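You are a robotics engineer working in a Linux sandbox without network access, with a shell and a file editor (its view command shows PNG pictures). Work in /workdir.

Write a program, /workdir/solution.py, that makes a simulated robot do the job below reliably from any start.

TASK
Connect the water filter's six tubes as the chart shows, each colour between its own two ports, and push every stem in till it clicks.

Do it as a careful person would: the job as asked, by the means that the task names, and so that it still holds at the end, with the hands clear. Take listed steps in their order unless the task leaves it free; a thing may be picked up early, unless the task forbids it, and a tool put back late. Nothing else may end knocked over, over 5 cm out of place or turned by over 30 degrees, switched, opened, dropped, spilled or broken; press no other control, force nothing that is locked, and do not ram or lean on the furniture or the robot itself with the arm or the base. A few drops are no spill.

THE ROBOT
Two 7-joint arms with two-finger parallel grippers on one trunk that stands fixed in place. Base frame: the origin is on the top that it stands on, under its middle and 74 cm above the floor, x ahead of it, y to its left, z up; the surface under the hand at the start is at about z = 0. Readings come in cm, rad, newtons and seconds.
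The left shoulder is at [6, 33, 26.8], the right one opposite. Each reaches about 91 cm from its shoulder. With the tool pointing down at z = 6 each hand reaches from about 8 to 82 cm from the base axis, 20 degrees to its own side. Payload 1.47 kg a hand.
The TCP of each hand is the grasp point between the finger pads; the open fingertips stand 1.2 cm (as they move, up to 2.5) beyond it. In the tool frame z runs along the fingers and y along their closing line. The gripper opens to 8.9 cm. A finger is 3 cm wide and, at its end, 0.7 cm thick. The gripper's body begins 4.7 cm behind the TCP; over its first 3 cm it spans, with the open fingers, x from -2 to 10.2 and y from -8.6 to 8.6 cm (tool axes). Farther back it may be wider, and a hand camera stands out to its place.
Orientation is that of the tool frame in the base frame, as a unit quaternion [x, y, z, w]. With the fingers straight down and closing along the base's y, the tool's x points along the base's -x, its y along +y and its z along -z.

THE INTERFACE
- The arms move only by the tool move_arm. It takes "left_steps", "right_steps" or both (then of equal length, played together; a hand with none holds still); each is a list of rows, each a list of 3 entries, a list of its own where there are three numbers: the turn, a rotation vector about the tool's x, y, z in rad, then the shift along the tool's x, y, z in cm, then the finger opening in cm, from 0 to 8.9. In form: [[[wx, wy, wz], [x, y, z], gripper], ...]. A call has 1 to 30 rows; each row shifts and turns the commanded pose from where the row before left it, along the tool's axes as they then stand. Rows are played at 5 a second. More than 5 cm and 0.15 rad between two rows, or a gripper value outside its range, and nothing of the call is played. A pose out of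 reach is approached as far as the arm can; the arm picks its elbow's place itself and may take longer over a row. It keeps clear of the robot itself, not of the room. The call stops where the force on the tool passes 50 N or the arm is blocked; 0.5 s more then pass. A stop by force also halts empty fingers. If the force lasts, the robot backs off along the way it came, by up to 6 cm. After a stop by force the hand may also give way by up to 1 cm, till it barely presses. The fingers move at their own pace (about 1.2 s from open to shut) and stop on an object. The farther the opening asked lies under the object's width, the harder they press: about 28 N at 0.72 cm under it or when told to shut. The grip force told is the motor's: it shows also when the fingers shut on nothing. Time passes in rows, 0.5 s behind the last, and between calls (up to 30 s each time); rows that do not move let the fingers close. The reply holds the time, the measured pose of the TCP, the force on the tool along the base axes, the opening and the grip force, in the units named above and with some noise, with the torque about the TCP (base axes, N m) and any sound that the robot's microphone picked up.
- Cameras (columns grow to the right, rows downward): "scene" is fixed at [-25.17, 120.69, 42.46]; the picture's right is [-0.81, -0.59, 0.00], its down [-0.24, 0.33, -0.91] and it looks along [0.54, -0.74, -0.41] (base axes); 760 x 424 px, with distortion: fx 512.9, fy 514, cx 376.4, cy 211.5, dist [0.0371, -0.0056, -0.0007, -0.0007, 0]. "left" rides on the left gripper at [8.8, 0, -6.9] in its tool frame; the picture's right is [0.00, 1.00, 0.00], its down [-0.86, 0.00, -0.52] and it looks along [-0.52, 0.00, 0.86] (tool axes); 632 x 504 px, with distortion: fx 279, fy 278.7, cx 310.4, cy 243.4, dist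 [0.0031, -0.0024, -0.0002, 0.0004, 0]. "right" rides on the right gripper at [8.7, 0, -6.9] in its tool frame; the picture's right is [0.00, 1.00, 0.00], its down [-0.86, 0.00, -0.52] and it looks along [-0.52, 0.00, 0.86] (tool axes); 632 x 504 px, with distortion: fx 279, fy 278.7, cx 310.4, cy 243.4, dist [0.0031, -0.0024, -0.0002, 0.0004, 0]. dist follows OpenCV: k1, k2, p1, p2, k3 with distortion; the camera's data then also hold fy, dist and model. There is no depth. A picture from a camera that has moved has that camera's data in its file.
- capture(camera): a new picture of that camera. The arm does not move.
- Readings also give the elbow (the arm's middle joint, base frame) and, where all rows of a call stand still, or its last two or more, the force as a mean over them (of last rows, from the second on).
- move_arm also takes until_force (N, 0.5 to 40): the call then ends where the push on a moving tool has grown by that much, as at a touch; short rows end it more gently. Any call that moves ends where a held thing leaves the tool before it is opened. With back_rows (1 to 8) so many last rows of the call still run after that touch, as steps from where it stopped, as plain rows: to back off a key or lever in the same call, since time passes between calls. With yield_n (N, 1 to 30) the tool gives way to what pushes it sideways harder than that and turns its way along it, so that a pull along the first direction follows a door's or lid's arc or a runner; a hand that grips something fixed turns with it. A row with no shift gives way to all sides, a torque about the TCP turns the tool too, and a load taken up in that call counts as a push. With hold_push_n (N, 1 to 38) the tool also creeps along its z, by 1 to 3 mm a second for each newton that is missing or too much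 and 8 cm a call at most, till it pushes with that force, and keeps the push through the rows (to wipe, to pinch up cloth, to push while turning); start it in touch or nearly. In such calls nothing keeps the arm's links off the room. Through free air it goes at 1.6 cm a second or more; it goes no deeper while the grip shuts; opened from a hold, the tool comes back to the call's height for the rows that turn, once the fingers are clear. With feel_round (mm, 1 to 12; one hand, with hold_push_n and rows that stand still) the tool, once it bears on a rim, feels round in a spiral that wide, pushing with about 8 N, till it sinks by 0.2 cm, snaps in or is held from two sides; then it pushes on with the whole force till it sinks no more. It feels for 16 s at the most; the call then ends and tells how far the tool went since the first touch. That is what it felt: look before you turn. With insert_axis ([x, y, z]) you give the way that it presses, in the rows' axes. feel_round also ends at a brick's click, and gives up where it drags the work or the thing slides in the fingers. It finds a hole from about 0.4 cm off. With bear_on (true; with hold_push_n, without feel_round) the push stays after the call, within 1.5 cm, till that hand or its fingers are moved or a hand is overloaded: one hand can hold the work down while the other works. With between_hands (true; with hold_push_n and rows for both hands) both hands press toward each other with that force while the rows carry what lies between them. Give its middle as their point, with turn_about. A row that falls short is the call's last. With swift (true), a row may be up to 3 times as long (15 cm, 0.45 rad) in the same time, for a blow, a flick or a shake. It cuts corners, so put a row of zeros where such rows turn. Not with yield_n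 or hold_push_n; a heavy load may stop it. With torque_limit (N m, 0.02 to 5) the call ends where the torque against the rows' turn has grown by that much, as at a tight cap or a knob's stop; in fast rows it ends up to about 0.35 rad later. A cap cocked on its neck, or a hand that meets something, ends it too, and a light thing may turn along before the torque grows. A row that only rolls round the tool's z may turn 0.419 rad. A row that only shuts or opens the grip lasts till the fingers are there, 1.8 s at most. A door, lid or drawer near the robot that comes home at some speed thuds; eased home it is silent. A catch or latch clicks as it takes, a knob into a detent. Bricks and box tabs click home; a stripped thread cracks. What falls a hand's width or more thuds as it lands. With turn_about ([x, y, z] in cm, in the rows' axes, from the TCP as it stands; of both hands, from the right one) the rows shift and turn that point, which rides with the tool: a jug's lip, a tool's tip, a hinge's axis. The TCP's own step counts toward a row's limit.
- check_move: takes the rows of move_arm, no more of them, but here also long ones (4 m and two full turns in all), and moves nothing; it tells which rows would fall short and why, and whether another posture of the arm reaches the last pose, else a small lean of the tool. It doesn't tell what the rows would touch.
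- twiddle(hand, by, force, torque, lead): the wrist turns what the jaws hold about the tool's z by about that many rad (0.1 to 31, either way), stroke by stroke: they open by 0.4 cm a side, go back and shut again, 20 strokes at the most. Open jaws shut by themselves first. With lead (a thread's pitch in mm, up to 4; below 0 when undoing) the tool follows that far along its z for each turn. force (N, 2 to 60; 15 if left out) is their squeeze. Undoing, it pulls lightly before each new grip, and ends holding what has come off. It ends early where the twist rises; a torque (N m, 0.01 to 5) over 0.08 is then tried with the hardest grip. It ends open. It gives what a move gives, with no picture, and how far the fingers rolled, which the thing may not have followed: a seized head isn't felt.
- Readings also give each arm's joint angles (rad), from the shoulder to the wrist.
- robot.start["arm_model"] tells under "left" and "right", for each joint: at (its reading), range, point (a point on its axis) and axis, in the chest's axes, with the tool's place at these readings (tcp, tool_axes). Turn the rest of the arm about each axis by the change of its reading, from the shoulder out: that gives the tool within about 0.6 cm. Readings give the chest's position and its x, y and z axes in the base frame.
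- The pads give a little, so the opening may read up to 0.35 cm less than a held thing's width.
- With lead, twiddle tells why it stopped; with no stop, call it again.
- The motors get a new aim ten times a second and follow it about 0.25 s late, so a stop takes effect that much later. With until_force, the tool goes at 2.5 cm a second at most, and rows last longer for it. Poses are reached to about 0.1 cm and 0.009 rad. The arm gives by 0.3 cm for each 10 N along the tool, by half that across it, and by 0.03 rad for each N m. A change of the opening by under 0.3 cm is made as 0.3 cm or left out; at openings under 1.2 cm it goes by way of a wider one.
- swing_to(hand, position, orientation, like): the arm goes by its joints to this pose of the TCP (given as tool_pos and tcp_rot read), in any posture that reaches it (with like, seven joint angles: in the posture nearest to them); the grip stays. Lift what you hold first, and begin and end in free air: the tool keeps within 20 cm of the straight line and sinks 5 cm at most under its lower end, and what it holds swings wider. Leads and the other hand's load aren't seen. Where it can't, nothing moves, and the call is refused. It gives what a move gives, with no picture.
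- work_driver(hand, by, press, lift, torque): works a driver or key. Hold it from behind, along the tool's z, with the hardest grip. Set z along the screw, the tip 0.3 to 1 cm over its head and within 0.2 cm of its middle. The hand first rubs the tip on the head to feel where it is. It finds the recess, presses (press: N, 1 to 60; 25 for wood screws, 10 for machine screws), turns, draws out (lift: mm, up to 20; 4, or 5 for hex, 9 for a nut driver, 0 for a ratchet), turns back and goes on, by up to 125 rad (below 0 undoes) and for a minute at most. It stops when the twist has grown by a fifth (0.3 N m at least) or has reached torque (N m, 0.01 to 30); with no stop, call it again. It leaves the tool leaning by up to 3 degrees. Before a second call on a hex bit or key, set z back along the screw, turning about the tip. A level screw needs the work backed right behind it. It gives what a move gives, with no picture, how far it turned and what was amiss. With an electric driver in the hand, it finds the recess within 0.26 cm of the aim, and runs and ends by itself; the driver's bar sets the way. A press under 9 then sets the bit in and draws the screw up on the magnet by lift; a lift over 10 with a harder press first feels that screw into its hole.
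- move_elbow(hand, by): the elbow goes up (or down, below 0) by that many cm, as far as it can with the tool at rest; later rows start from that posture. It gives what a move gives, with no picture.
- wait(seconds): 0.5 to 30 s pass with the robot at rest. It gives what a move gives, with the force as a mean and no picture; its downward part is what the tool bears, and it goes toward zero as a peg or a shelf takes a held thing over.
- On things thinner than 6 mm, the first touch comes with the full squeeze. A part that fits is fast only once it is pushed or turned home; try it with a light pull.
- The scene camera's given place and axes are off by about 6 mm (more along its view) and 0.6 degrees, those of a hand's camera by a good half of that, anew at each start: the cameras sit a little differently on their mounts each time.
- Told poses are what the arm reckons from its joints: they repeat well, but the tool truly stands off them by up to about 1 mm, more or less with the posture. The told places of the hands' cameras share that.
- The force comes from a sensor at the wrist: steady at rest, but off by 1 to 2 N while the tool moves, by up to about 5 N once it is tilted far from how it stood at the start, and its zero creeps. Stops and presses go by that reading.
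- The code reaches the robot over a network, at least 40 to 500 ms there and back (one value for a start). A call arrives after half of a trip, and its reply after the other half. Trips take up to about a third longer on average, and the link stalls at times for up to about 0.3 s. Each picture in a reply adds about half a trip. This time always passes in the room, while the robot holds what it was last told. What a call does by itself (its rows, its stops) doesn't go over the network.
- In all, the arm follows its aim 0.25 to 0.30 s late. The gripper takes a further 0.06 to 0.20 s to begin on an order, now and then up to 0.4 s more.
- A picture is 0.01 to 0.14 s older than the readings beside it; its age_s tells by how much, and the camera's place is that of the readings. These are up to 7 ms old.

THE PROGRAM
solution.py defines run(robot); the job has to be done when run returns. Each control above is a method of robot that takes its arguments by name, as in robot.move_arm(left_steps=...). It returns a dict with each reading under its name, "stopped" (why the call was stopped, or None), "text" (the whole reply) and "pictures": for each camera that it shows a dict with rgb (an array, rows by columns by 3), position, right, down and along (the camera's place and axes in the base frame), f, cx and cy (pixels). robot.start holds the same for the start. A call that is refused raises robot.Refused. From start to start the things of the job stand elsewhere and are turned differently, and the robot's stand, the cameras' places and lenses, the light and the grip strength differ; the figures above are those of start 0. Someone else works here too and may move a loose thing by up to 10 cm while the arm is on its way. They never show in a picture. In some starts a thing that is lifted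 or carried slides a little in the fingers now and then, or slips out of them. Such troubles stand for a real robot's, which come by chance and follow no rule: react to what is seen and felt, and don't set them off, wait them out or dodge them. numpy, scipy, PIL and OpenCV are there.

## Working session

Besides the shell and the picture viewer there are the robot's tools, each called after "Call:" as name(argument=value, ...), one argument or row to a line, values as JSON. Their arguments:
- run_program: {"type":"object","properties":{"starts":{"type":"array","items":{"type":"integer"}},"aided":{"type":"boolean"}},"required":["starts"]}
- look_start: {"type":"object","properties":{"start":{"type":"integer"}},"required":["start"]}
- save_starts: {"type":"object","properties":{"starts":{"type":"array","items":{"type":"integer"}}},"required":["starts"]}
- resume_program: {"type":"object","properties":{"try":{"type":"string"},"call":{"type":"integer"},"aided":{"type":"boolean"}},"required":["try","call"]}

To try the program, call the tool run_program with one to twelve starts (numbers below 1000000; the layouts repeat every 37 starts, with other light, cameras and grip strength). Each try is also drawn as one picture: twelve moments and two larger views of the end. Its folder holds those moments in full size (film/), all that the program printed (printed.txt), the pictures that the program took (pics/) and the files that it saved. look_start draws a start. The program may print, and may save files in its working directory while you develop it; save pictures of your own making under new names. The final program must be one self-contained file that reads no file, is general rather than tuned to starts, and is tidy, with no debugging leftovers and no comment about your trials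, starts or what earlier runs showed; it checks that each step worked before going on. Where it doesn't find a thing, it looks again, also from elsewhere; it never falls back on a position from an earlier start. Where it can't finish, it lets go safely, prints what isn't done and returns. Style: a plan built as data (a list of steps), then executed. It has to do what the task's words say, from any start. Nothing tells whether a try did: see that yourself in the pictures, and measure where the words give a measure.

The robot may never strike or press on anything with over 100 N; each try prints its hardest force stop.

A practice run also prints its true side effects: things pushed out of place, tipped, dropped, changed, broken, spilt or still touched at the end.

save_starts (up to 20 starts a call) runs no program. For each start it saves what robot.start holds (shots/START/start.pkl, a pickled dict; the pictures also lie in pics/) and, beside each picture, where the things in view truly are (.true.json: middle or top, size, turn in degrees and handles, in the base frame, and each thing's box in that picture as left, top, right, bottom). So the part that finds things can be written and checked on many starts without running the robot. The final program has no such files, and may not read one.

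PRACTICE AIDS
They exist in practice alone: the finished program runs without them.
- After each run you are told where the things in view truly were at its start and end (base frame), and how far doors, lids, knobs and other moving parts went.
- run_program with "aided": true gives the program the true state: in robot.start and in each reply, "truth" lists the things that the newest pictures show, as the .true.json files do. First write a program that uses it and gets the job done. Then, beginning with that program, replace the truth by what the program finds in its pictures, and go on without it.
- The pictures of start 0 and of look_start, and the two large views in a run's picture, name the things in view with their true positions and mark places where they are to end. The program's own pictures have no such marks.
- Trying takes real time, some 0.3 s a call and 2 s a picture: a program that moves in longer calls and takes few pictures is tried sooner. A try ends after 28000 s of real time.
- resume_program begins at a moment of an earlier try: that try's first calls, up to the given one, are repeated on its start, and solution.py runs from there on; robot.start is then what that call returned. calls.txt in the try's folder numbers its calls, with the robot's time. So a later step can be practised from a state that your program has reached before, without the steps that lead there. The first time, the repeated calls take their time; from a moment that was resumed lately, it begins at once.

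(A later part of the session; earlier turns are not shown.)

Call:
run_program(
  starts=[0,1,2,5,7,9,13,21,24,35],
  aided=true,
)

```text
start 0: the program ran to its end; ended at 1140 s after 697 calls; force stops 2, the hardest at 63 N; side effects: none; picture: runs/016_start0/film.png
truly, at the start (base frame, cm): red tube middle [19.7, 83.1, 0.4]; red stem plug middle [7.2, 85.2, 0.7], turned 80.0 degrees; red stem plug middle [32.3, 81.0, 0.7], turned 80.0 degrees; yellow tube middle [31.5, 7.1, 0.5]; yellow stem plug middle [20.8, 7.0, 0.7], turned 90.0 degrees; yellow stem plug middle [42.2, 7.1, 0.7], turned 90.0 degrees; green tube middle [30.4, 84.6, 0.5]; green stem plug middle [19.8, 84.1, 0.7], turned 93.0 degrees; green stem plug middle [41.1, 85.2, 0.7], turned 93.0 degrees; blue tube middle [39.8, 19.1, 0.4]; blue stem plug middle [25.1, 18.5, 0.7], turned 92.0 degrees; blue stem plug middle [54.4, 19.6, 0.7], turned 92.0 degrees; black tube middle [32.7, 77.4, 0.4]; black stem plug middle [18.3, 80.4, 0.7], turned 79.0 degrees; black stem plug middle [47.1, 74.5, 0.7], turned 79.0 degrees; white tube middle [22.5, 15.8, 0.4]
truly, at the end (base frame, cm): red tube middle [28.4, 64.4, 12.9]; red stem plug middle [34.2, 68.5, 6.8], turned -39.0 degrees; red stem plug middle [22.6, 60.5, 7.0], turned -119.0 degrees; yellow tube middle [38.8, 48.6, 12.2]; yellow stem plug middle [39.8, 53.0, 7.0], turned -121.0 degrees; yellow stem plug middle [41.4, 47.4, 10.5], turned 177.0 degrees; green tube middle [22.7, 48.6, 12.5]; green stem plug middle [22.6, 53.0, 6.8], turned 156.0 degrees; green stem plug middle [22.6, 44.2, 6.8], turned -145.0 degrees; blue tube middle [31.2, 38.7, 13.3]; blue stem plug middle [39.7, 42.1, 6.8], turned -34.0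 degrees; blue stem plug middle [22.6, 35.4, 6.8], turned -6.0 degrees; black tube middle [38.4, 36.7, 12.9]; black stem plug middle [40.2, 49.3, 8.1], turned -13.0 degrees; black stem plug middle [37.2, 27.5, 6.8], turned 1.0 degrees; white tube middle [45.0, 32.5, 16.4]
filled 9 clock 1140.2 ['white/polisher out: the stem did not click', 'white/faucet: the plug is not where it was', 'white/faucet: the plug is not where it was', 'yellow/sediment out: the bore was not found', 'yellow/sediment out: the free plug is not seen', 'black/membrane waste: the plug is not in the fingers', 'black/membrane waste: there is no way to take the free plug']

start 1: the program ran to its end; ended at 899 s after 582 calls; force stops 0; side effects: none; picture: runs/016_start1/film.png
truly, at the start (base frame, cm): red tube middle [30.5, 82.0, 0.4]; red stem plug middle [17.8, 81.9, 0.7], turned 90.0 degrees; red stem plug middle [43.2, 82.1, 0.7], turned 90.0 degrees; yellow tube middle [20.2, 11.8, 0.5]; yellow stem plug middle [30.5, 8.8, 0.7], turned 74.0 degrees; green tube middle [23.7, 86.7, 0.5]; green stem plug middle [13.1, 87.8, 0.7], turned 84.0 degrees; green stem plug middle [34.3, 85.6, 0.7], turned 84.0 degrees; blue tube middle [35.3, 19.5, 0.4]; blue stem plug middle [20.6, 19.0, 0.7], turned 92.0 degrees; blue stem plug middle [50.0, 19.9, 0.7], turned 92.0 degrees; black tube middle [28.8, 76.5, 0.4]; black stem plug middle [14.1, 76.1, 0.7], turned 92.0 degrees; black stem plug middle [43.4, 76.9, 0.7], turned 92.0 degrees; white tube middle [34.2, 10.7, 0.4]; white stem plug middle [21.9, 14.0, 0.7], turned 75.0 degrees
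truly, at the end (base frame, cm): red tube middle [28.4, 64.2, 13.0]; red stem plug middle [34.2, 68.5, 6.8], turned -28.0 degrees; red stem plug middle [22.6, 60.5, 6.9], turned -122.0 degrees; yellow tube middle [39.6, 57.6, 12.6]; yellow stem plug middle [39.8, 53.0, 6.8], turned -150.0 degrees; yellow stem plug middle [39.8, 60.5, 6.8], turned 60.0 degrees; green tube middle [23.0, 48.6, 12.4]; green stem plug middle [22.6, 44.2, 6.8], turned 31.0 degrees; green stem plug middle [22.6, 53.0, 6.8], turned -23.0 degrees; blue tube middle [31.2, 38.6, 13.3]; blue stem plug middle [39.8, 42.1, 6.8], turned -31.0 degrees; blue stem plug middle [22.6, 35.4, 6.8], turned -64.0 degrees; black tube middle [38.4, 36.9, 13.2]; black stem plug middle [37.2, 27.5, 6.8], turned -151.0 degrees; black stem plug middle [39.8, 46.3, 6.8], turned -170.0 degrees; white tube middle [24.4, 35.3, 9.6]
filled 11 clock 899.0 ['white/polisher out: the tube is not seen', 'white/polisher out: the fingers met something']

start 2: the program ran to its end; ended at 1064 s after 684 calls; force stops 1, the hardest at 57 N; side effects: none; picture: runs/016_start2/film.png
truly, at the start (base frame, cm): red tube middle [22.8, 77.4, 0.4]; red stem plug middle [10.2, 75.5, 0.7], turned 99.0 degrees; red stem plug middle [35.3, 79.4, 0.7], turned 99.0 degrees; yellow tube middle [23.9, 13.2, 0.9]; yellow stem plug middle [33.4, 8.3, 0.7], turned -117.0 degrees; green tube middle [21.0, 86.4, 0.5]; green stem plug middle [10.6, 83.8, 0.7], turned 104.0 degrees; green stem plug middle [31.4, 88.9, 0.7], turned 104.0 degrees; blue tube middle [28.3, 21.0, 0.4]; blue stem plug middle [13.6, 21.4, 0.7], turned 88.0 degrees; blue stem plug middle [43.0, 20.5, 0.7], turned 88.0 degrees; black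 tube middle [32.3, 80.4, 0.4]; black stem plug middle [17.6, 81.2, 0.7], turned 87.0 degrees; black stem plug middle [47.0, 79.6, 0.7], turned 87.0 degrees; white tube middle [20.2, 12.5, 0.4]; white stem plug middle [7.6, 11.0, 0.7], turned 97.0 degrees
truly, at the end (base frame, cm): red tube middle [28.4, 64.5, 12.8]; red stem plug middle [22.6, 60.5, 6.8], turned 61.0 degrees; red stem plug middle [34.2, 68.5, 6.8], turned 106.0 degrees; yellow tube middle [39.2, 57.1, 14.8]; yellow stem plug middle [39.8, 53.0, 6.9], turned -57.0 degrees; yellow stem plug middle [38.6, 56.3, 16.2], turned 28.0 degrees; green tube middle [22.7, 48.6, 12.6]; green stem plug middle [22.6, 44.2, 6.9], turned 30.0 degrees; green stem plug middle [22.6, 53.0, 6.9], turned -24.0 degrees; blue tube middle [31.2, 38.7, 13.3]; blue stem plug middle [39.7, 42.1, 6.8], turned -32.0 degrees; blue stem plug middle [22.6, 35.4, 6.9], turned -32.0 degrees; black tube middle [38.4, 37.0, 13.2]; black stem plug middle [37.2, 27.6, 6.8], turned 179.0 degrees; black stem plug middle [39.8, 46.3, 6.9], turned 148.0 degrees; white tube middle [33.4, 31.6, 12.7]
filled 11 clock 1063.6 ['green/carbon out: the stem did not click', 'yellow/sediment out: the bore was not found', 'yellow/sediment out: the free plug is not seen']

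start 5: the program ran to its end; ended at 1056 s after 621 calls; force stops 0; side effects: none; picture: runs/016_start5/film.png
truly, at the start (base frame, cm): red tube middle [24.9, 77.2, 0.4]; red stem plug middle [12.2, 76.0, 0.7], turned 95.0 degrees; red stem plug middle [37.5, 78.4, 0.7], turned 95.0 degrees; yellow tube middle [24.2, 7.7, 0.5]; yellow stem plug middle [34.8, 8.7, 0.7], turned 95.0 degrees; green tube middle [37.2, 84.5, 0.5]; green stem plug middle [26.6, 82.9, 0.7], turned 99.0 degrees; green stem plug middle [47.8, 86.1, 0.7], turned 99.0 degrees; blue tube middle [38.9, 20.5, 0.4]; blue stem plug middle [24.3, 19.2, 0.7], turned 95.0 degrees; blue stem plug middle [53.6, 21.9, 0.7], turned 95.0 degrees; black tube middle [39.6, 73.2, 1.4]; black stem plug middle [25.1, 71.0, 1.9], turned 100.0 degrees; black stem plug middle [54.2, 74.8, 0.7], turned 95.0 degrees; white tube middle [31.6, 12.6, 0.4]; white stem plug middle [44.3, 12.2, 0.7], turned 87.0 degrees
truly, at the end (base frame, cm): red tube middle [33.4, 64.3, 12.9]; red stem plug middle [27.6, 60.5, 6.9], turned 61.0 degrees; red stem plug middle [39.2, 68.5, 6.8], turned 159.0 degrees; yellow tube middle [44.8, 57.0, 12.7]; yellow stem plug middle [44.8, 53.0, 6.8], turned -167.0 degrees; yellow stem plug middle [44.8, 60.5, 6.8], turned -178.0 degrees; green tube middle [27.7, 48.5, 12.5]; green stem plug middle [27.6, 44.2, 6.8], turned 48.0 degrees; green stem plug middle [27.6, 53.0, 6.8], turned -44.0 degrees; blue tube middle [36.2, 38.6, 13.3]; blue stem plug middle [44.8, 42.1, 6.8], turned -31.0 degrees; blue stem plug middle [27.6, 35.4, 6.8], turned -54.0 degrees; black tube middle [45.5, 35.9, 13.1]; black stem plug middle [49.8, 48.0, 8.6], turned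 -10.0 degrees; black stem plug middle [42.2, 27.5, 6.8], turned -36.0 degrees; white tube middle [38.4, 31.5, 12.8]
truly, parts that move: light switch rocker turns from -7 (shut) to 7 (open) degrees: 7 at the start, 7 to 7 on the way, 7 at the end
filled 11 clock 1055.7 ['white/polisher out: the plug is not in the fingers', 'white/faucet: the plug is not where it was', 'black/membrane waste: there is no way to take the free plug', 'black/membrane waste: the plug is not where it was']

start 7: the program ran to its end; ended at 1218 s after 652 calls; force stops 0; side effects: none; picture: runs/016_start7/film.png
truly, at the start (base frame, cm): red tube middle [36.8, 84.8, 0.4]; red stem plug middle [24.3, 83.1, 0.7], turned 98.0 degrees; red stem plug middle [49.3, 87.2, 0.7], turned 103.0 degrees; yellow tube middle [38.9, 7.1, 0.5]; yellow stem plug middle [28.4, 9.4, 0.7], turned 78.0 degrees; yellow stem plug middle [49.4, 4.9, 0.7], turned 78.0 degrees; green tube middle [22.3, 79.3, 0.7]; green stem plug middle [13.2, 73.7, 0.7], turned 122.0 degrees; green stem plug middle [31.1, 85.4, 1.1], turned 123.0 degrees; blue tube middle [41.7, 21.7, 0.4]; blue stem plug middle [27.1, 19.6, 0.7], turned 98.0 degrees; blue stem plug middle [56.2, 23.8, 0.7], turned 98.0 degrees; black tube middle [43.9, 78.3, 0.4]; black stem plug middle [29.4, 76.3, 0.7], turned 98.0 degrees; black stem plug middle [58.5, 80.4, 0.7], turned 98.0 degrees; white tube middle [38.3, 16.0, 0.4]
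truly, at the end (base frame, cm): red tube middle [28.5, 64.3, 12.9]; red stem plug middle [34.2, 68.5, 6.8], turned 76.0 degrees; red stem plug middle [22.6, 60.5, 6.8], turned -123.0 degrees; yellow tube middle [39.8, 57.2, 12.7]; yellow stem plug middle [39.8, 53.0, 6.9], turned -164.0 degrees; yellow stem plug middle [39.8, 60.5, 6.8], turned -178.0 degrees; green tube middle [22.5, 48.7, 12.6]; green stem plug middle [22.6, 44.2, 6.8], turned -10.0 degrees; green stem plug middle [22.6, 53.0, 6.9], turned 19.0 degrees; blue tube middle [31.1, 38.8, 13.3]; blue stem plug middle [39.7, 42.1, 6.8], turned -40.0 degrees; blue stem plug middle [22.6, 35.4, 6.8], turned -11.0 degrees; black tube middle [38.5, 36.9, 13.1]; black stem plug middle [39.8, 46.3, 6.8], turned -9.0 degrees; black stem plug middle [37.2, 27.6, 6.8], turned -2.0 degrees; white tube middle [33.5, 31.8, 12.8]
filled 12 clock 1216.8 ['white/polisher out: the stem did not click', 'white/faucet: the plug is not where it was', 'red/supply: the plug is not where it was']

start 9: the program ran to its end; ended at 1143 s after 734 calls; force stops 1, the hardest at 50 N; side effects: none; picture: runs/016_start9/film.png
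truly, at the start (base frame, cm): red tube middle [33.6, 80.7, 0.4]; red stem plug middle [21.0, 78.9, 0.7], turned 100.0 degrees; red stem plug middle [46.2, 82.1, 0.7], turned 95.0 degrees; yellow tube middle [39.6, 7.9, 0.5]; yellow stem plug middle [28.9, 8.0, 0.7], turned 89.0 degrees; yellow stem plug middle [50.3, 7.8, 0.7], turned 89.0 degrees; green tube middle [41.4, 89.5, 0.5]; green stem plug middle [30.7, 90.3, 0.7], turned 85.0 degrees; green stem plug middle [52.1, 89.0, 0.7], turned 89.0 degrees; blue tube middle [38.3, 20.8, 0.4]; blue stem plug middle [23.6, 19.5, 0.7], turned 95.0 degrees; blue stem plug middle [52.9, 22.0, 0.7], turned 95.0 degrees; black tube middle [37.1, 77.7, 0.4]; black stem plug middle [22.4, 77.5, 0.7], turned 91.0 degrees; black stem plug middle [51.8, 77.9, 0.7], turned 91.0 degrees; white tube middle [34.5, 12.5, 0.4]
truly, at the end (base frame, cm): red tube middle [28.4, 64.3, 12.9]; red stem plug middle [22.6, 60.5, 6.9], turned 57.0 degrees; red stem plug middle [34.2, 68.5, 6.8], turned 154.0 degrees; yellow tube middle [39.7, 57.0, 12.7]; yellow stem plug middle [39.8, 53.0, 6.8], turned -166.0 degrees; yellow stem plug middle [39.8, 60.5, 6.9], turned 178.0 degrees; green tube middle [22.7, 48.6, 12.5]; green stem plug middle [22.6, 53.0, 6.8], turned 163.0 degrees; green stem plug middle [22.6, 44.2, 6.8], turned -158.0 degrees; blue tube middle [31.2, 38.7, 13.3]; blue stem plug middle [39.8, 42.1, 6.8], turned -32.0 degrees; blue stem plug middle [22.6, 35.4, 6.8], turned -51.0 degrees; black tube middle [38.5, 36.9, 13.2]; black stem plug middle [39.8, 46.3, 6.8], turned -16.0 degrees; black stem plug middle [37.2, 27.5, 6.8], turned 0.0 degrees; white tube middle [33.4, 31.5, 12.8]
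filled 12 clock 1142.5 ['green/carbon out: the bore was not found', 'yellow/sediment out: the stem did not click']

start 13: the program ran to its end; ended at 1169 s after 702 calls; force stops 0; side effects: none; picture: runs/016_start13/film.png
truly, at the start (base frame, cm): red tube middle [34.5, 80.6, 0.4]; red stem plug middle [21.8, 80.5, 0.7], turned 90.0 degrees; red stem plug middle [47.2, 80.6, 0.7], turned 90.0 degrees; yellow tube middle [21.2, 14.8, 0.7]; yellow stem plug middle [31.2, 11.0, 0.7], turned 67.0 degrees; green tube middle [38.4, 84.7, 0.5]; green stem plug middle [27.8, 83.1, 0.7], turned 98.0 degrees; green stem plug middle [49.0, 86.2, 0.7], turned 98.0 degrees; blue tube middle [45.7, 16.0, 0.4]; blue stem plug middle [31.1, 17.9, 0.7], turned 82.0 degrees; blue stem plug middle [60.3, 14.0, 0.7], turned 82.0 degrees; black tube middle [36.4, 76.6, 0.4]; black stem plug middle [21.7, 77.0, 0.7], turned 88.0 degrees; black stem plug middle [51.1, 76.2, 0.7], turned 88.0 degrees; white tube middle [28.4, 14.0, 0.4]; white stem plug middle [15.7, 12.9, 0.7], turned 95.0 degrees
truly, at the end (base frame, cm): red tube middle [33.4, 64.2, 12.9]; red stem plug middle [27.6, 60.5, 6.9], turned 59.0 degrees; red stem plug middle [39.2, 68.5, 6.8], turned 163.0 degrees; yellow tube middle [44.8, 57.0, 12.7]; yellow stem plug middle [44.8, 53.0, 6.9], turned -167.0 degrees; yellow stem plug middle [44.8, 60.5, 6.8], turned -174.0 degrees; green tube middle [27.7, 48.5, 12.5]; green stem plug middle [27.6, 53.0, 6.8], turned 143.0 degrees; green stem plug middle [27.6, 44.2, 6.8], turned -137.0 degrees; blue tube middle [36.2, 38.6, 13.2]; blue stem plug middle [27.6, 35.4, 6.8], turned 112.0 degrees; blue stem plug middle [44.7,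 42.1, 6.8], turned 151.0 degrees; black tube middle [43.6, 36.9, 13.1]; black stem plug middle [44.8, 46.3, 6.8], turned 21.0 degrees; black stem plug middle [42.2, 27.6, 6.8], turned -12.0 degrees; white tube middle [38.6, 31.3, 12.8]
filled 12 clock 1168.7 ['white/polisher out: the stem did not click']

start 21: the program ran to its end; ended at 1055 s after 669 calls; force stops 0; side effects: none; picture: runs/016_start21/film.png
truly, at the start (base frame, cm): red tube middle [43.0, 86.1, 0.9]; red stem plug middle [30.5, 87.5, 1.3], turned 80.0 degrees; red stem plug middle [55.7, 85.9, 0.7], turned 91.0 degrees; yellow tube middle [35.2, 7.9, 0.5]; yellow stem plug middle [24.6, 6.4, 0.7], turned 98.0 degrees; yellow stem plug middle [45.8, 9.4, 0.7], turned 98.0 degrees; green tube middle [34.2, 87.9, 0.5]; green stem plug middle [23.6, 85.9, 0.7], turned 100.0 degrees; green stem plug middle [44.7, 89.8, 0.7], turned 100.0 degrees; blue tube middle [39.2, 20.0, 0.4]; blue stem plug middle [24.5, 20.2, 0.7], turned 89.0 degrees; blue stem plug middle [53.9, 19.8, 0.7], turned 89.0 degrees; black tube middle [28.0, 81.0, 0.5]; black stem plug middle [14.9, 74.4, 0.7], turned 115.0 degrees; black stem plug middle [40.8, 88.1, 1.3], turned 120.0 degrees; white tube middle [21.8, 17.0, 0.4]
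truly, at the end (base frame, cm): red tube middle [28.5, 64.4, 12.7]; red stem plug middle [34.2, 68.5, 6.8], turned -51.0 degrees; red stem plug middle [22.6, 60.5, 6.8], turned -117.0 degrees; yellow tube middle [40.4, 58.4, 13.4]; yellow stem plug middle [39.8, 53.0, 6.9], turned -43.0 degrees; yellow stem plug middle [39.2, 57.3, 15.5], turned -17.0 degrees; green tube middle [22.7, 48.5, 12.6]; green stem plug middle [22.6, 53.0, 6.9], turned 160.0 degrees; green stem plug middle [22.6, 44.2, 6.9], turned -137.0 degrees; blue tube middle [31.2, 38.6, 13.3]; blue stem plug middle [39.8, 42.1, 6.8], turned -36.0 degrees; blue stem plug middle [22.6, 35.4, 6.8], turned -57.0 degrees; black tube middle [38.5, 36.9, 13.2]; black stem plug middle [37.2, 27.5, 6.9], turned -151.0 degrees; black stem plug middle [39.8, 46.3, 6.8], turned -142.0 degrees; white tube middle [24.4, 35.4, 9.5]
filled 10 clock 1054.7 ['white/polisher out: the stem did not click', 'white/polisher out: the plug is not in the fingers', 'white/faucet: the plug is not in the fingers', 'yellow/sediment out: the bore was not found', 'yellow/sediment out: the free plug is not seen']

start 24: the program ran to its end; ended at 1173 s after 735 calls; force stops 2, the hardest at 58 N; side effects: none; picture: runs/016_start24/film.png
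truly, at the start (base frame, cm): red tube middle [37.2, 78.3, 0.9]; red stem plug middle [27.4, 86.3, 0.7], turned -129.0 degrees; red stem plug middle [47.8, 71.2, 0.7], turned -124.0 degrees; yellow tube middle [25.2, 10.1, 0.5]; yellow stem plug middle [35.9, 9.4, 0.7], turned 86.0 degrees; green tube middle [40.1, 86.8, 0.5]; green stem plug middle [29.6, 88.7, 0.7], turned 78.0 degrees; green stem plug middle [50.7, 85.4, 0.7], turned 84.0 degrees; blue tube middle [45.9, 19.5, 0.4]; blue stem plug middle [31.2, 20.0, 0.7], turned 88.0 degrees; blue stem plug middle [60.5, 19.0, 0.7], turned 88.0 degrees; black tube middle [30.5, 77.5, 0.4]; black stem plug middle [15.8, 77.0, 0.7], turned 94.0 degrees; black stem plug middle [45.2, 77.3, 0.7], turned 87.0 degrees; white tube middle [19.3, 18.4, 0.4]; white stem plug middle [31.3, 14.5, 0.7], turned 72.0 degrees
truly, at the end (base frame, cm): red tube middle [28.5, 64.6, 13.1]; red stem plug middle [22.6, 60.5, 7.2], turned -171.0 degrees; red stem plug middle [34.2, 68.5, 6.9], turned 169.0 degrees; yellow tube middle [39.8, 56.9, 12.8]; yellow stem plug middle [39.8, 53.0, 6.8], turned -173.0 degrees; yellow stem plug middle [39.8, 60.5, 6.9], turned -171.0 degrees; green tube middle [22.7, 48.6, 12.5]; green stem plug middle [22.6, 53.0, 6.8], turned 171.0 degrees; green stem plug middle [22.6, 44.2, 6.9], turned -155.0 degrees; blue tube middle [31.1, 38.8, 13.3]; blue stem plug middle [39.8, 42.1, 6.8], turned -33.0 degrees; blue stem plug middle [22.6, 35.4, 6.9], turned -22.0 degrees; black tube middle [38.5, 36.9, 13.2]; black stem plug middle [37.2, 27.5, 6.8], turned 169.0 degrees; black stem plug middle [39.8, 46.3, 6.9], turned 171.0 degrees; white tube middle [33.4, 31.6, 12.7]
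filled 12 clock 1172.8 ['white/faucet: the plug is not where it was', 'yellow/sediment out: the stem did not click', 'black/membrane waste: there is no room for the fingers', 'red/supply: the arm did not get through with the plug']

start 35: the program ran to its end; ended at 938 s after 581 calls; force stops 0; side effects: none; picture: runs/016_start35/film.png
truly, at the start (base frame, cm): red tube middle [29.9, 82.5, 1.6]; red stem plug middle [19.1, 89.1, 0.7], turned 61.0 degrees; red stem plug middle [40.5, 75.5, 2.1], turned 55.0 degrees; yellow tube middle [23.4, 9.5, 0.5]; yellow stem plug middle [33.7, 6.4, 0.7], turned 73.0 degrees; green tube middle [40.3, 82.5, 0.5]; green stem plug middle [29.6, 82.4, 0.7], turned 91.0 degrees; green stem plug middle [51.0, 82.5, 0.7], turned 90.0 degrees; blue tube middle [40.8, 16.8, 0.4]; blue stem plug middle [26.4, 19.8, 0.7], turned 78.0 degrees; blue stem plug middle [55.2, 13.8, 0.7], turned 78.0 degrees; black tube middle [25.7, 75.4, 0.4]; black stem plug middle [11.0, 74.9, 0.7], turned 92.0 degrees; black stem plug middle [40.4, 75.9, 0.7], turned 92.0 degrees; white tube middle [34.8, 12.0, 0.4]; white stem plug middle [22.6, 15.7, 0.7], turned 73.0 degrees
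truly, at the end (base frame, cm): red tube middle [28.3, 64.3, 12.9]; red stem plug middle [22.6, 60.5, 6.8], turned 61.0 degrees; red stem plug middle [34.2, 68.5, 6.9], turned 147.0 degrees; yellow tube middle [39.8, 57.0, 12.7]; yellow stem plug middle [39.8, 53.0, 6.8], turned -168.0 degrees; yellow stem plug middle [39.8, 60.5, 6.8], turned -179.0 degrees; green tube middle [22.6, 48.6, 12.5]; green stem plug middle [22.6, 53.0, 6.8], turned 171.0 degrees; green stem plug middle [22.6, 44.2, 6.8], turned -159.0 degrees; blue tube middle [31.1, 38.8, 13.3]; blue stem plug middle [39.7, 42.1, 6.8], turned -32.0 degrees; blue stem plug middle [22.6, 35.4, 6.8], turned -20.0 degrees; black tube middle [38.5, 36.9, 13.2]; black stem plug middle [37.2, 27.6, 6.8], turned -179.0 degrees; black stem plug middle [39.8, 46.3, 6.8], turned -159.0 degrees; white tube middle [33.5, 31.6, 12.7]
filled 12 clock 937.3 ['white/polisher out: the plug is not in the fingers']
```

```bash
cd /workdir; ls; wc -l src/*.py dev/*.py; ls runs | tail -20
```

```text
an.py
dev
lib.py
mk.sh
mock.py
montage.py
pics
runs
sh.py
shots
solution.py
src
src_old1
start0
t1.py
t2.py
t3.py
t4.py
t5.py
t6.py
t7.py
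t8.py
t9.py
v
vis.py
   122 src/a_head.py
    97 src/b_kin.py
   105 src/c_view.py
   113 src/d_board.py
   171 src/e_tubes.py
   198 src/h_room.py
   105 src/i_arm.py
   249 src/j_grasp.py
    62 src/k_push.py
   306 src/m_job.py
    90 dev/aid.py
    73 dev/base.py
    44 dev/body.py
    11 dev/e1.py
    20 dev/e2.py
    18 dev/e3.py
    15 dev/e4.py
    35 dev/e5.py
    22 dev/e6.py
    16 dev/e7.py
    16 dev/e8.py
    19 dev/h.py
    64 dev/kin.py
     2 dev/r1.py
    12 dev/r2.py
     7 dev/r3.py
     2 dev/r4.py
  1994 total
014_start0
015_start0
015_start1
015_start10
015_start13
015_start2
015_start4
015_start5
015_start8
015_start9
016_start0
016_start1
016_start13
016_start2
016_start21
016_start24
016_start35
016_start5
016_start7
016_start9
```

```bash
cd /workdir; cat src/a_head.py src/b_kin.py src/c_view.py
```

```text
"""Connects the six tubes of the water filter with the left hand.

Lengths are in cm, angles in rad and forces in N. A pose is a 4 x 4 matrix in the base frame.
A plug's frame has its origin at the stem's tip and its z along the stem, outward.
"""
from collections import namedtuple
from itertools import islice

import cv2
import numpy as np
from scipy import ndimage
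from scipy.optimize import least_squares
from scipy.spatial import cKDTree
from scipy.spatial.transform import Rotation as Rot

# The chart: each tube's colour and its two ports, in the order in which they are connected.
CHART = [
    ("green", "membrane in", "carbon out"),
    ("white", "polisher out", "faucet"),
    ("blue", "membrane pure", "polisher in"),
    ("yellow", "carbon in", "sediment out"),
    ("black", "drain", "membrane waste"),
    ("red", "sediment in", "supply"),
]

# The board's ports in its own frame: x toward the chart, y toward the supply.
PORTS = {
    "supply": (3.0, 20.5), "faucet": (-4.0, -20.5), "drain": (6.0, -20.5),
    "sediment in": (-8.6, 12.5), "sediment out": (8.6, 12.5),
    "carbon out": (-8.6, 5.0), "carbon in": (8.6, 5.0),
    "membrane in": (-8.6, -3.8), "membrane waste": (8.6, -1.7), "membrane pure": (8.6, -5.9),
    "polisher in": (-8.6, -12.6), "polisher out": (8.6, -12.6),
}
CARTRIDGES = [(12.5, 2.65), (5.0, 2.65), (-3.8, 3.2), (-12.6, 2.65)]  # y and radius
CARTRIDGE_HALF = 6.85
BOARD_HALF, BOARD_TOP, PORT_TOP, POST_RADIUS, BORE_RADIUS = (12.5, 25.0), 1.1, 6.25, 0.9, 0.345
CHART_WIDTH, CHART_HEIGHT, CHART_LEAN = 42.0, 30.4, np.radians(29.6)
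STEM, PLUG, STEM_RADIUS, SLEEVE_RADIUS, TUBE_RADIUS = 1.6, 4.4, 0.32, 0.7, 0.32
LENGTHS = {"red": 22, "yellow": 18, "green": 18, "blue": 26, "black": 26, "white": 22}
STANDS_UP = 20  # a shorter tube carries its own weight
UP = np.array([0.0, 0.0, 1.0])


class Trouble(Exception):
    """A step did not work."""


# ---------------------------------------------------------------- geometry

def unit(v):
    v = np.asarray(v, float)
    return v / np.maximum(np.linalg.norm(v, axis=-1, keepdims=True), 1e-9)


def heading(angle):
    """The level direction at this angle from the base's x."""
    return np.stack([np.cos(angle), np.sin(angle), np.zeros_like(angle)], -1)


def rotation(vector):
    return Rot.from_rotvec(vector).as_matrix()


def pose(R, p):
    R, p = np.asarray(R, float), np.asarray(p, float)
    T = np.zeros(np.broadcast_shapes(R.shape[:-2], p.shape[:-1]) + (4, 4))
    T[..., :3, :3], T[..., :3, 3], T[..., 3, 3] = R, p, 1
    return T


def frame(origin, z, x):
    """The pose with this z and with its x as near to the given one as can be."""
    z = unit(z)
    y = unit(np.cross(z, x))
    return pose(np.stack(np.broadcast_arrays(np.cross(y, z), y, z), -1), origin)


def shifted(T, v):
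    return pose(T[..., :3, :3], T[..., :3, 3] + v)


def place(T, points):
    """Points given in the frames T, in the base frame."""
    return points @ np.swapaxes(T[..., :3, :3], -1, -2) + T[..., None, :3, 3]


def angle_between(a, b):
    return np.arccos(np.clip((unit(a) * unit(b)).sum(-1), -1, 1))


def across(direction):
    """Two directions square to the given one and to each other."""
    direction = np.asarray(direction, float)
    other = np.where(np.abs(direction[..., 2:]) < 0.9, UP, [1.0, 0.0, 0.0])
    first = unit(np.cross(direction, other))
    return first, np.cross(direction, first)


def to_segment(p, a, b):
    """Distance of the points p from the line piece a-b."""
    ab = b - a
    t = np.clip(((p - a) * ab).sum(-1) / (ab * ab).sum(-1), 0, 1)
    return np.linalg.norm(p - a - t[..., None] * ab, axis=-1)


def to_box(p, low, high):
    """Distance of the points p from a box, below zero inside it."""
    out = np.maximum(np.asarray(low) - p, p - np.asarray(high))
    return np.linalg.norm(np.maximum(out, 0), axis=-1) + np.minimum(out.max(-1), 0)


def rear(plugs):
    return plugs[..., :3, 3] - PLUG * plugs[..., :3, 2]


def resampled(line, step):
    """The same line with its points evenly spaced, about a step apart."""
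    along = np.r_[0, np.cumsum(np.linalg.norm(np.diff(line, axis=0), axis=1))]
    at = np.linspace(0, along[-1], max(2, int(round(along[-1] / step)) + 1))
    return np.stack([np.interp(at, along, column) for column in line.T], 1)


# ---------------------------------------------------------------- the arm's build

def turns(axis, angles):
    """Rotation matrices about one axis by many angles."""
    k = np.array([[0, -axis[2], axis[1]], [axis[2], 0, -axis[0]], [-axis[1], axis[0], 0]])
    a = np.asarray(angles)[..., None, None]
    return np.eye(3) + np.sin(a) * k + (1 - np.cos(a)) * (k @ k)


class Kinematics:
    """The left arm's joints and links, for many postures at once."""

    def __init__(self, start):
        model = start["arm_model"]["left"]
        axes, origin = np.array(start["chest axes"]).T, np.array(start["chest position"])
        self.at = np.array(model["at"])
        self.low, self.high = np.array(model["range"]).T
        self.points = np.array(model["point"]) @ axes.T + origin
        self.axes = np.array([unit(a) for a in model["axis"]]) @ axes.T
        self.tool = pose(Rot.from_matrix(axes @ np.array(model["tool_axes"]).T).as_matrix(),
                         axes @ np.array(model["tcp"]) + origin)

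    def forward(self, q):
        """Tool poses, joint points and joint axes of the postures q."""
        n = len(q)
        R, t = np.tile(np.eye(3), (n, 1, 1)), np.zeros((n, 3))
        points, axes = np.empty((n, 7, 3)), np.empty((n, 7, 3))
        for i in range(7):
            points[:, i], axes[:, i] = R @ self.points[i] + t, R @ self.axes[i]
            R = R @ turns(self.axes[i], q[:, i] - self.at[i])
            t = points[:, i] - R @ self.points[i]
        T = np.tile(np.eye(4), (n, 1, 1))
        T[:, :3, :3], T[:, :3, 3] = R, t
        return T @ self.tool, points, axes

    def solve(self, goals, q, rounds=40, ease=0.3):
        """Postures for the goal poses, starting from q, and which of them reach."""
        q = np.array(q, float)
        for k in range(rounds + 1):
            T, points, axes = self.forward(q)
            turn = Rot.from_matrix(goals[:, :3, :3] @ T[:, :3, :3].transpose(0, 2, 1)).as_rotvec()
            miss = np.c_[(goals[:, :3, 3] - T[:, :3, 3]) / 30, turn]
            if k == rounds:
                return q, np.linalg.norm(miss, axis=1) < 0.006
            J = np.concatenate([np.cross(axes, T[:, None, :3, 3] - points) / 30, axes], 2)
            push = np.maximum(self.low + 0.6 - q, 0) - np.maximum(q - self.high + 0.6, 0)
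            push[:, [1, 2]] -= 0.15 * q[:, [1, 2]]
            push *= ease * (k < rounds - 2)
            rest = miss - np.einsum("nij,ni->nj", J, push)
            gram = J.transpose(0, 2, 1) @ J + 0.001 * np.eye(6)
            step = push + (J @ np.linalg.solve(gram, rest[..., None]))[..., 0]
            step /= np.maximum(1, np.abs(step).max(1, keepdims=True) / 0.5)
            q = np.clip(q + step, self.low + 0.08, self.high - 0.08)

    def seeds(self, goals):
        """Elbow-up first guesses for each goal, one for each way to hold the wrist."""
        wrist = goals[:, :3, 3] - 25 * goals[:, :3, 2] - self.points[0]
        heading = -np.arctan2(wrist[:, 1], wrist[:, 0])
        ways = [(j5, j6, j7) for j5, j6 in ((0, 1.4), (1.6, 1.2), (-1.6, 1.2), (0, -0.6)) for j7 in (-2, 0, 2)]
        q = np.tile([[0, -0.2, 0, 2.1, *w] for w in ways], (len(goals), 1, 1))
        q[:, :, 0] = np.clip(heading, -2.6, 2.6)[:, None]
        return q

    def slack(self, q):
        """How far the nearest joint is from its stop."""
        return np.minimum(q - self.low, self.high - q).min(-1)


FINGERTIP, FINGER_HALF, FINGER_BALLS = 2.5, 1.5, 28


def hand_balls(width):
    """Balls (x, y, z, radius) that fill the hand, in the tool frame, those of the fingers first."""
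    w = width / 2
    tip = FINGERTIP - 1.3 * (width / 8.9) ** 3
    balls = []
    for side in (-1, 1):
        balls += [(x, side * (w + 0.35), tip - 0.3, 0.36) for x in (-1.2, -0.4, 0.4, 1.2)]
        balls += [(x, side * (w + 0.35), tip - 0.85, 0.36) for x in (-1.15, 1.15)]
        balls += [(x, side * (w + 0.65), tip - z, 0.68) for x in (-0.85, 0.85) for z in (1.6, 2.6, 3.8, 5.2)]
    for side in (-1, 1):
        balls += [(0, side * (w + 2.4), tip - 5.9, 1.0), (0, side * (0.75 * w + 4.7), tip - 7.4, 1.1)]
        balls += [(x, side * y, -5.8, 1.2) for x in (-1.5, 1.5) for y in (1.4, 4.1)]
        balls += [(0, side * 2.6, -7.8, 3.0), (0, side * 1.9, -10.5, 3.5), (0, side * 1.2, -13.2, 4.0)]
        balls += [(-4.7, side * 0.8, z, 1.4) for z in (-9.4, -11.3)]
    balls += [(9.4, 0, -8.5, 2.2), (7, 0, -10.4, 0.9), (5, 0, -11.8, 0.9)]
    balls += [(0, 0, -17.3, 4.4), (0, 0, -21, 4.7), (0, 0, -25, 5.2), (0, 0, -29.5, 5.6)]
    return np.array(balls)


def arm_balls(points, axes):
    """Middles and radii of balls along the wrist and the forearm of each posture."""
    elbow, wrist, pivot = points[:, 3], points[:, 5], axes[:, 5]
    middles = [wrist - 4 * pivot, wrist + 4 * pivot] + [wrist + t * (elbow - wrist) for t in (0.25, 0.5, 0.75, 1)]
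    return np.stack(middles, 1), np.array([6, 6, 8, 7.5, 7.5, 8])


# ---------------------------------------------------------------- pictures

# For each colour, where log(red / green), log(green / blue) and the lightness begin to fit, fit and end to.
ANY = (-9, -8, 8, 9)
COLOURS = {
    "red": ((0.3, 0.6, 8, 9), (-0.4, -0.2, 0.5, 0.8), ANY),
    "green": ((-9, -8, -0.35, -0.1), (-0.05, 0.2, 8, 9), ANY),
    "blue": ((-9, -8, -0.15, 0.05), (-9, -8, -0.35, -0.12), ANY),
    "yellow": ((-0.1, 0.05, 0.36, 0.52), (0.45, 0.8, 8, 9), ANY),
    "white": ((-0.15, -0.06, 0.09, 0.2), (-0.2, -0.08, 0.14, 0.3), (0.3, 0.65, 8, 9)),
    "black": ((-0.35, -0.15, 0.22, 0.42), (-0.35, -0.15, 0.3, 0.5), (-9, -8, 0.36, 0.62)),
    "stem": ((-0.2, -0.1, 0.12, 0.3), (-0.25, -0.1, 0.2, 0.45), (0.15, 0.45, 8, 9)),
}


def camera_pose(picture):
    """Where the camera is told to be."""
    return pose(Rot.from_matrix(np.array([picture["right"], picture["down"], picture["along"]]).T).as_matrix(),
                picture["position"])


class View:
    """A picture with the place it was taken from."""

    def __init__(self, picture, width, mount, correction, white):
        self.rgb = picture["rgb"].astype(np.float32) / np.float32(white)
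        self.tone = np.log(cv2.GaussianBlur(self.rgb, (0, 0), 0.6) + 15)
        self.maps = {}
        self.focus = np.array([picture["f"], picture["fy"]])
        self.centre = np.array([picture["cx"], picture["cy"]])
        self.dist = np.array(picture["dist"], float)
        self.told, self.width = camera_pose(picture), width
        self.tool = self.told @ np.linalg.inv(mount)
        self.correct(correction)
        self.open = self.past_hand()

    def past_hand(self):
        """A mask of the pixels that look past the hand's own fingers and body."""
        mask = np.zeros(self.rgb.shape[:2], np.uint8)
        mask[2:-2, 2:-2] = 1
        w = self.width / 2
        tip = FINGERTIP - 1.3 * (self.width / 8.9) ** 3
        parts = [[(x, y, z) for x, z in ((2.5, -4.5), (-2.5, -4.5), (4.2, -7.5)) for y in (-5.6, 5.6)]]
        for side in (-1, 1):
            for near, far, low, high in ((-0.08, 0.8, -1.2, 0.08), (-0.08, 1.45, -6.5, -0.9)):
                parts.append([(x, side * (w + y), tip + z) for x in (-1.6, 1.6) for y in (near, far) for z in (low, high)])
            parts.append([(x, side * (w + y), tip + z) for x in (-1.6, 1.6)
                          for y, z in ((1.3, -3.8), (5.4, -6.4), (5.4, -8.5), (0, -8.5))])
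        for corners in parts:
            pixels, _ = self.project(place(self.tool, np.array(corners)))
            cv2.fillConvexPoly(mask, cv2.convexHull(np.round(pixels).astype(np.int32)), 0)
        return mask.astype(np.float32)

    def likeness(self, colour):
        """A map of how much each pixel has this colour, from 0 to 1."""
        if colour not in self.maps:
            red, green, blue = np.moveaxis(np.log(cv2.GaussianBlur(self.rgb, (0, 0), 0.8) + 5), -1, 0)
            light = np.exp(green - np.percentile(green[self.open > 0], 75))
            ramps = zip((red - green, green - blue, light), COLOURS[colour])
            self.maps[colour] = np.prod([np.interp(x, edges, (0, 1, 1, 0)) for x, edges in ramps], 0).astype(np.float32)
        return self.maps[colour]

    def correct(self, correction):
        self.pose = self.told @ correction
        self.eye = self.pose[:3, 3]

    def project(self, points):
        """Pixels and depths of points."""
        local = (points - self.eye) @ self.pose[:3, :3]
        depth = np.maximum(local[..., 2], 0.5)
        x, y = np.clip(local[..., 0] / depth, -2, 2), np.clip(local[..., 1] / depth, -2, 2)
        k1, k2, p1, p2, k3 = self.dist
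        r2 = x * x + y * y
        radial = 1 + r2 * (k1 + r2 * (k2 + r2 * k3))
        bent = np.stack([x * radial + 2 * p1 * x * y + p2 * (r2 + 2 * x * x),
                         y * radial + p1 * (r2 + 2 * y * y) + 2 * p2 * x * y], -1)
        return bent * self.focus + self.centre, depth

    def shows(self, pixels, margin=0):
        """Whether the pixels are in the picture and not behind the hand, by this margin."""
        mask = cv2.erode(self.open, np.ones((2 * margin, 2 * margin))) if margin else self.open
        return sample(mask, pixels) > 0.99

    def rays(self, pixels):
        """Directions in which the pixels look."""
        matrix = np.array([[self.focus[0], 0, self.centre[0]], [0, self.focus[1], self.centre[1]], [0, 0, 1]])
        flat = cv2.undistortPoints(np.asarray(pixels, float).reshape(-1, 1, 2), matrix, self.dist)[:, 0]
        return unit(np.c_[flat, np.ones(len(flat))] @ self.pose[:3, :3].T).reshape(np.shape(pixels)[:-1] + (3,))


def sample(image, pixels):
    """The image's values at any array of pixels."""
    flat = np.asarray(pixels, np.float32).reshape(-1, 2)
    padded = np.resize(flat, (-(-len(flat) // 1024), 1024, 2))
    values = cv2.remap(image, padded, None, cv2.INTER_LINEAR, borderMode=cv2.BORDER_REPLICATE)
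    return values.reshape((-1,) + image.shape[2:])[:len(flat)].reshape(np.shape(pixels)[:-1] + image.shape[2:])


def level_grid(low, high, step, z):
    """Points on a level plane, as an array of x by y by 3."""
    x, y = np.meshgrid(np.arange(low[0], high[0] + step / 2, step), np.arange(low[1], high[1] + step / 2, step),
                       indexing="ij")
    return np.stack([x, y, np.full_like(x, z)], -1)
```

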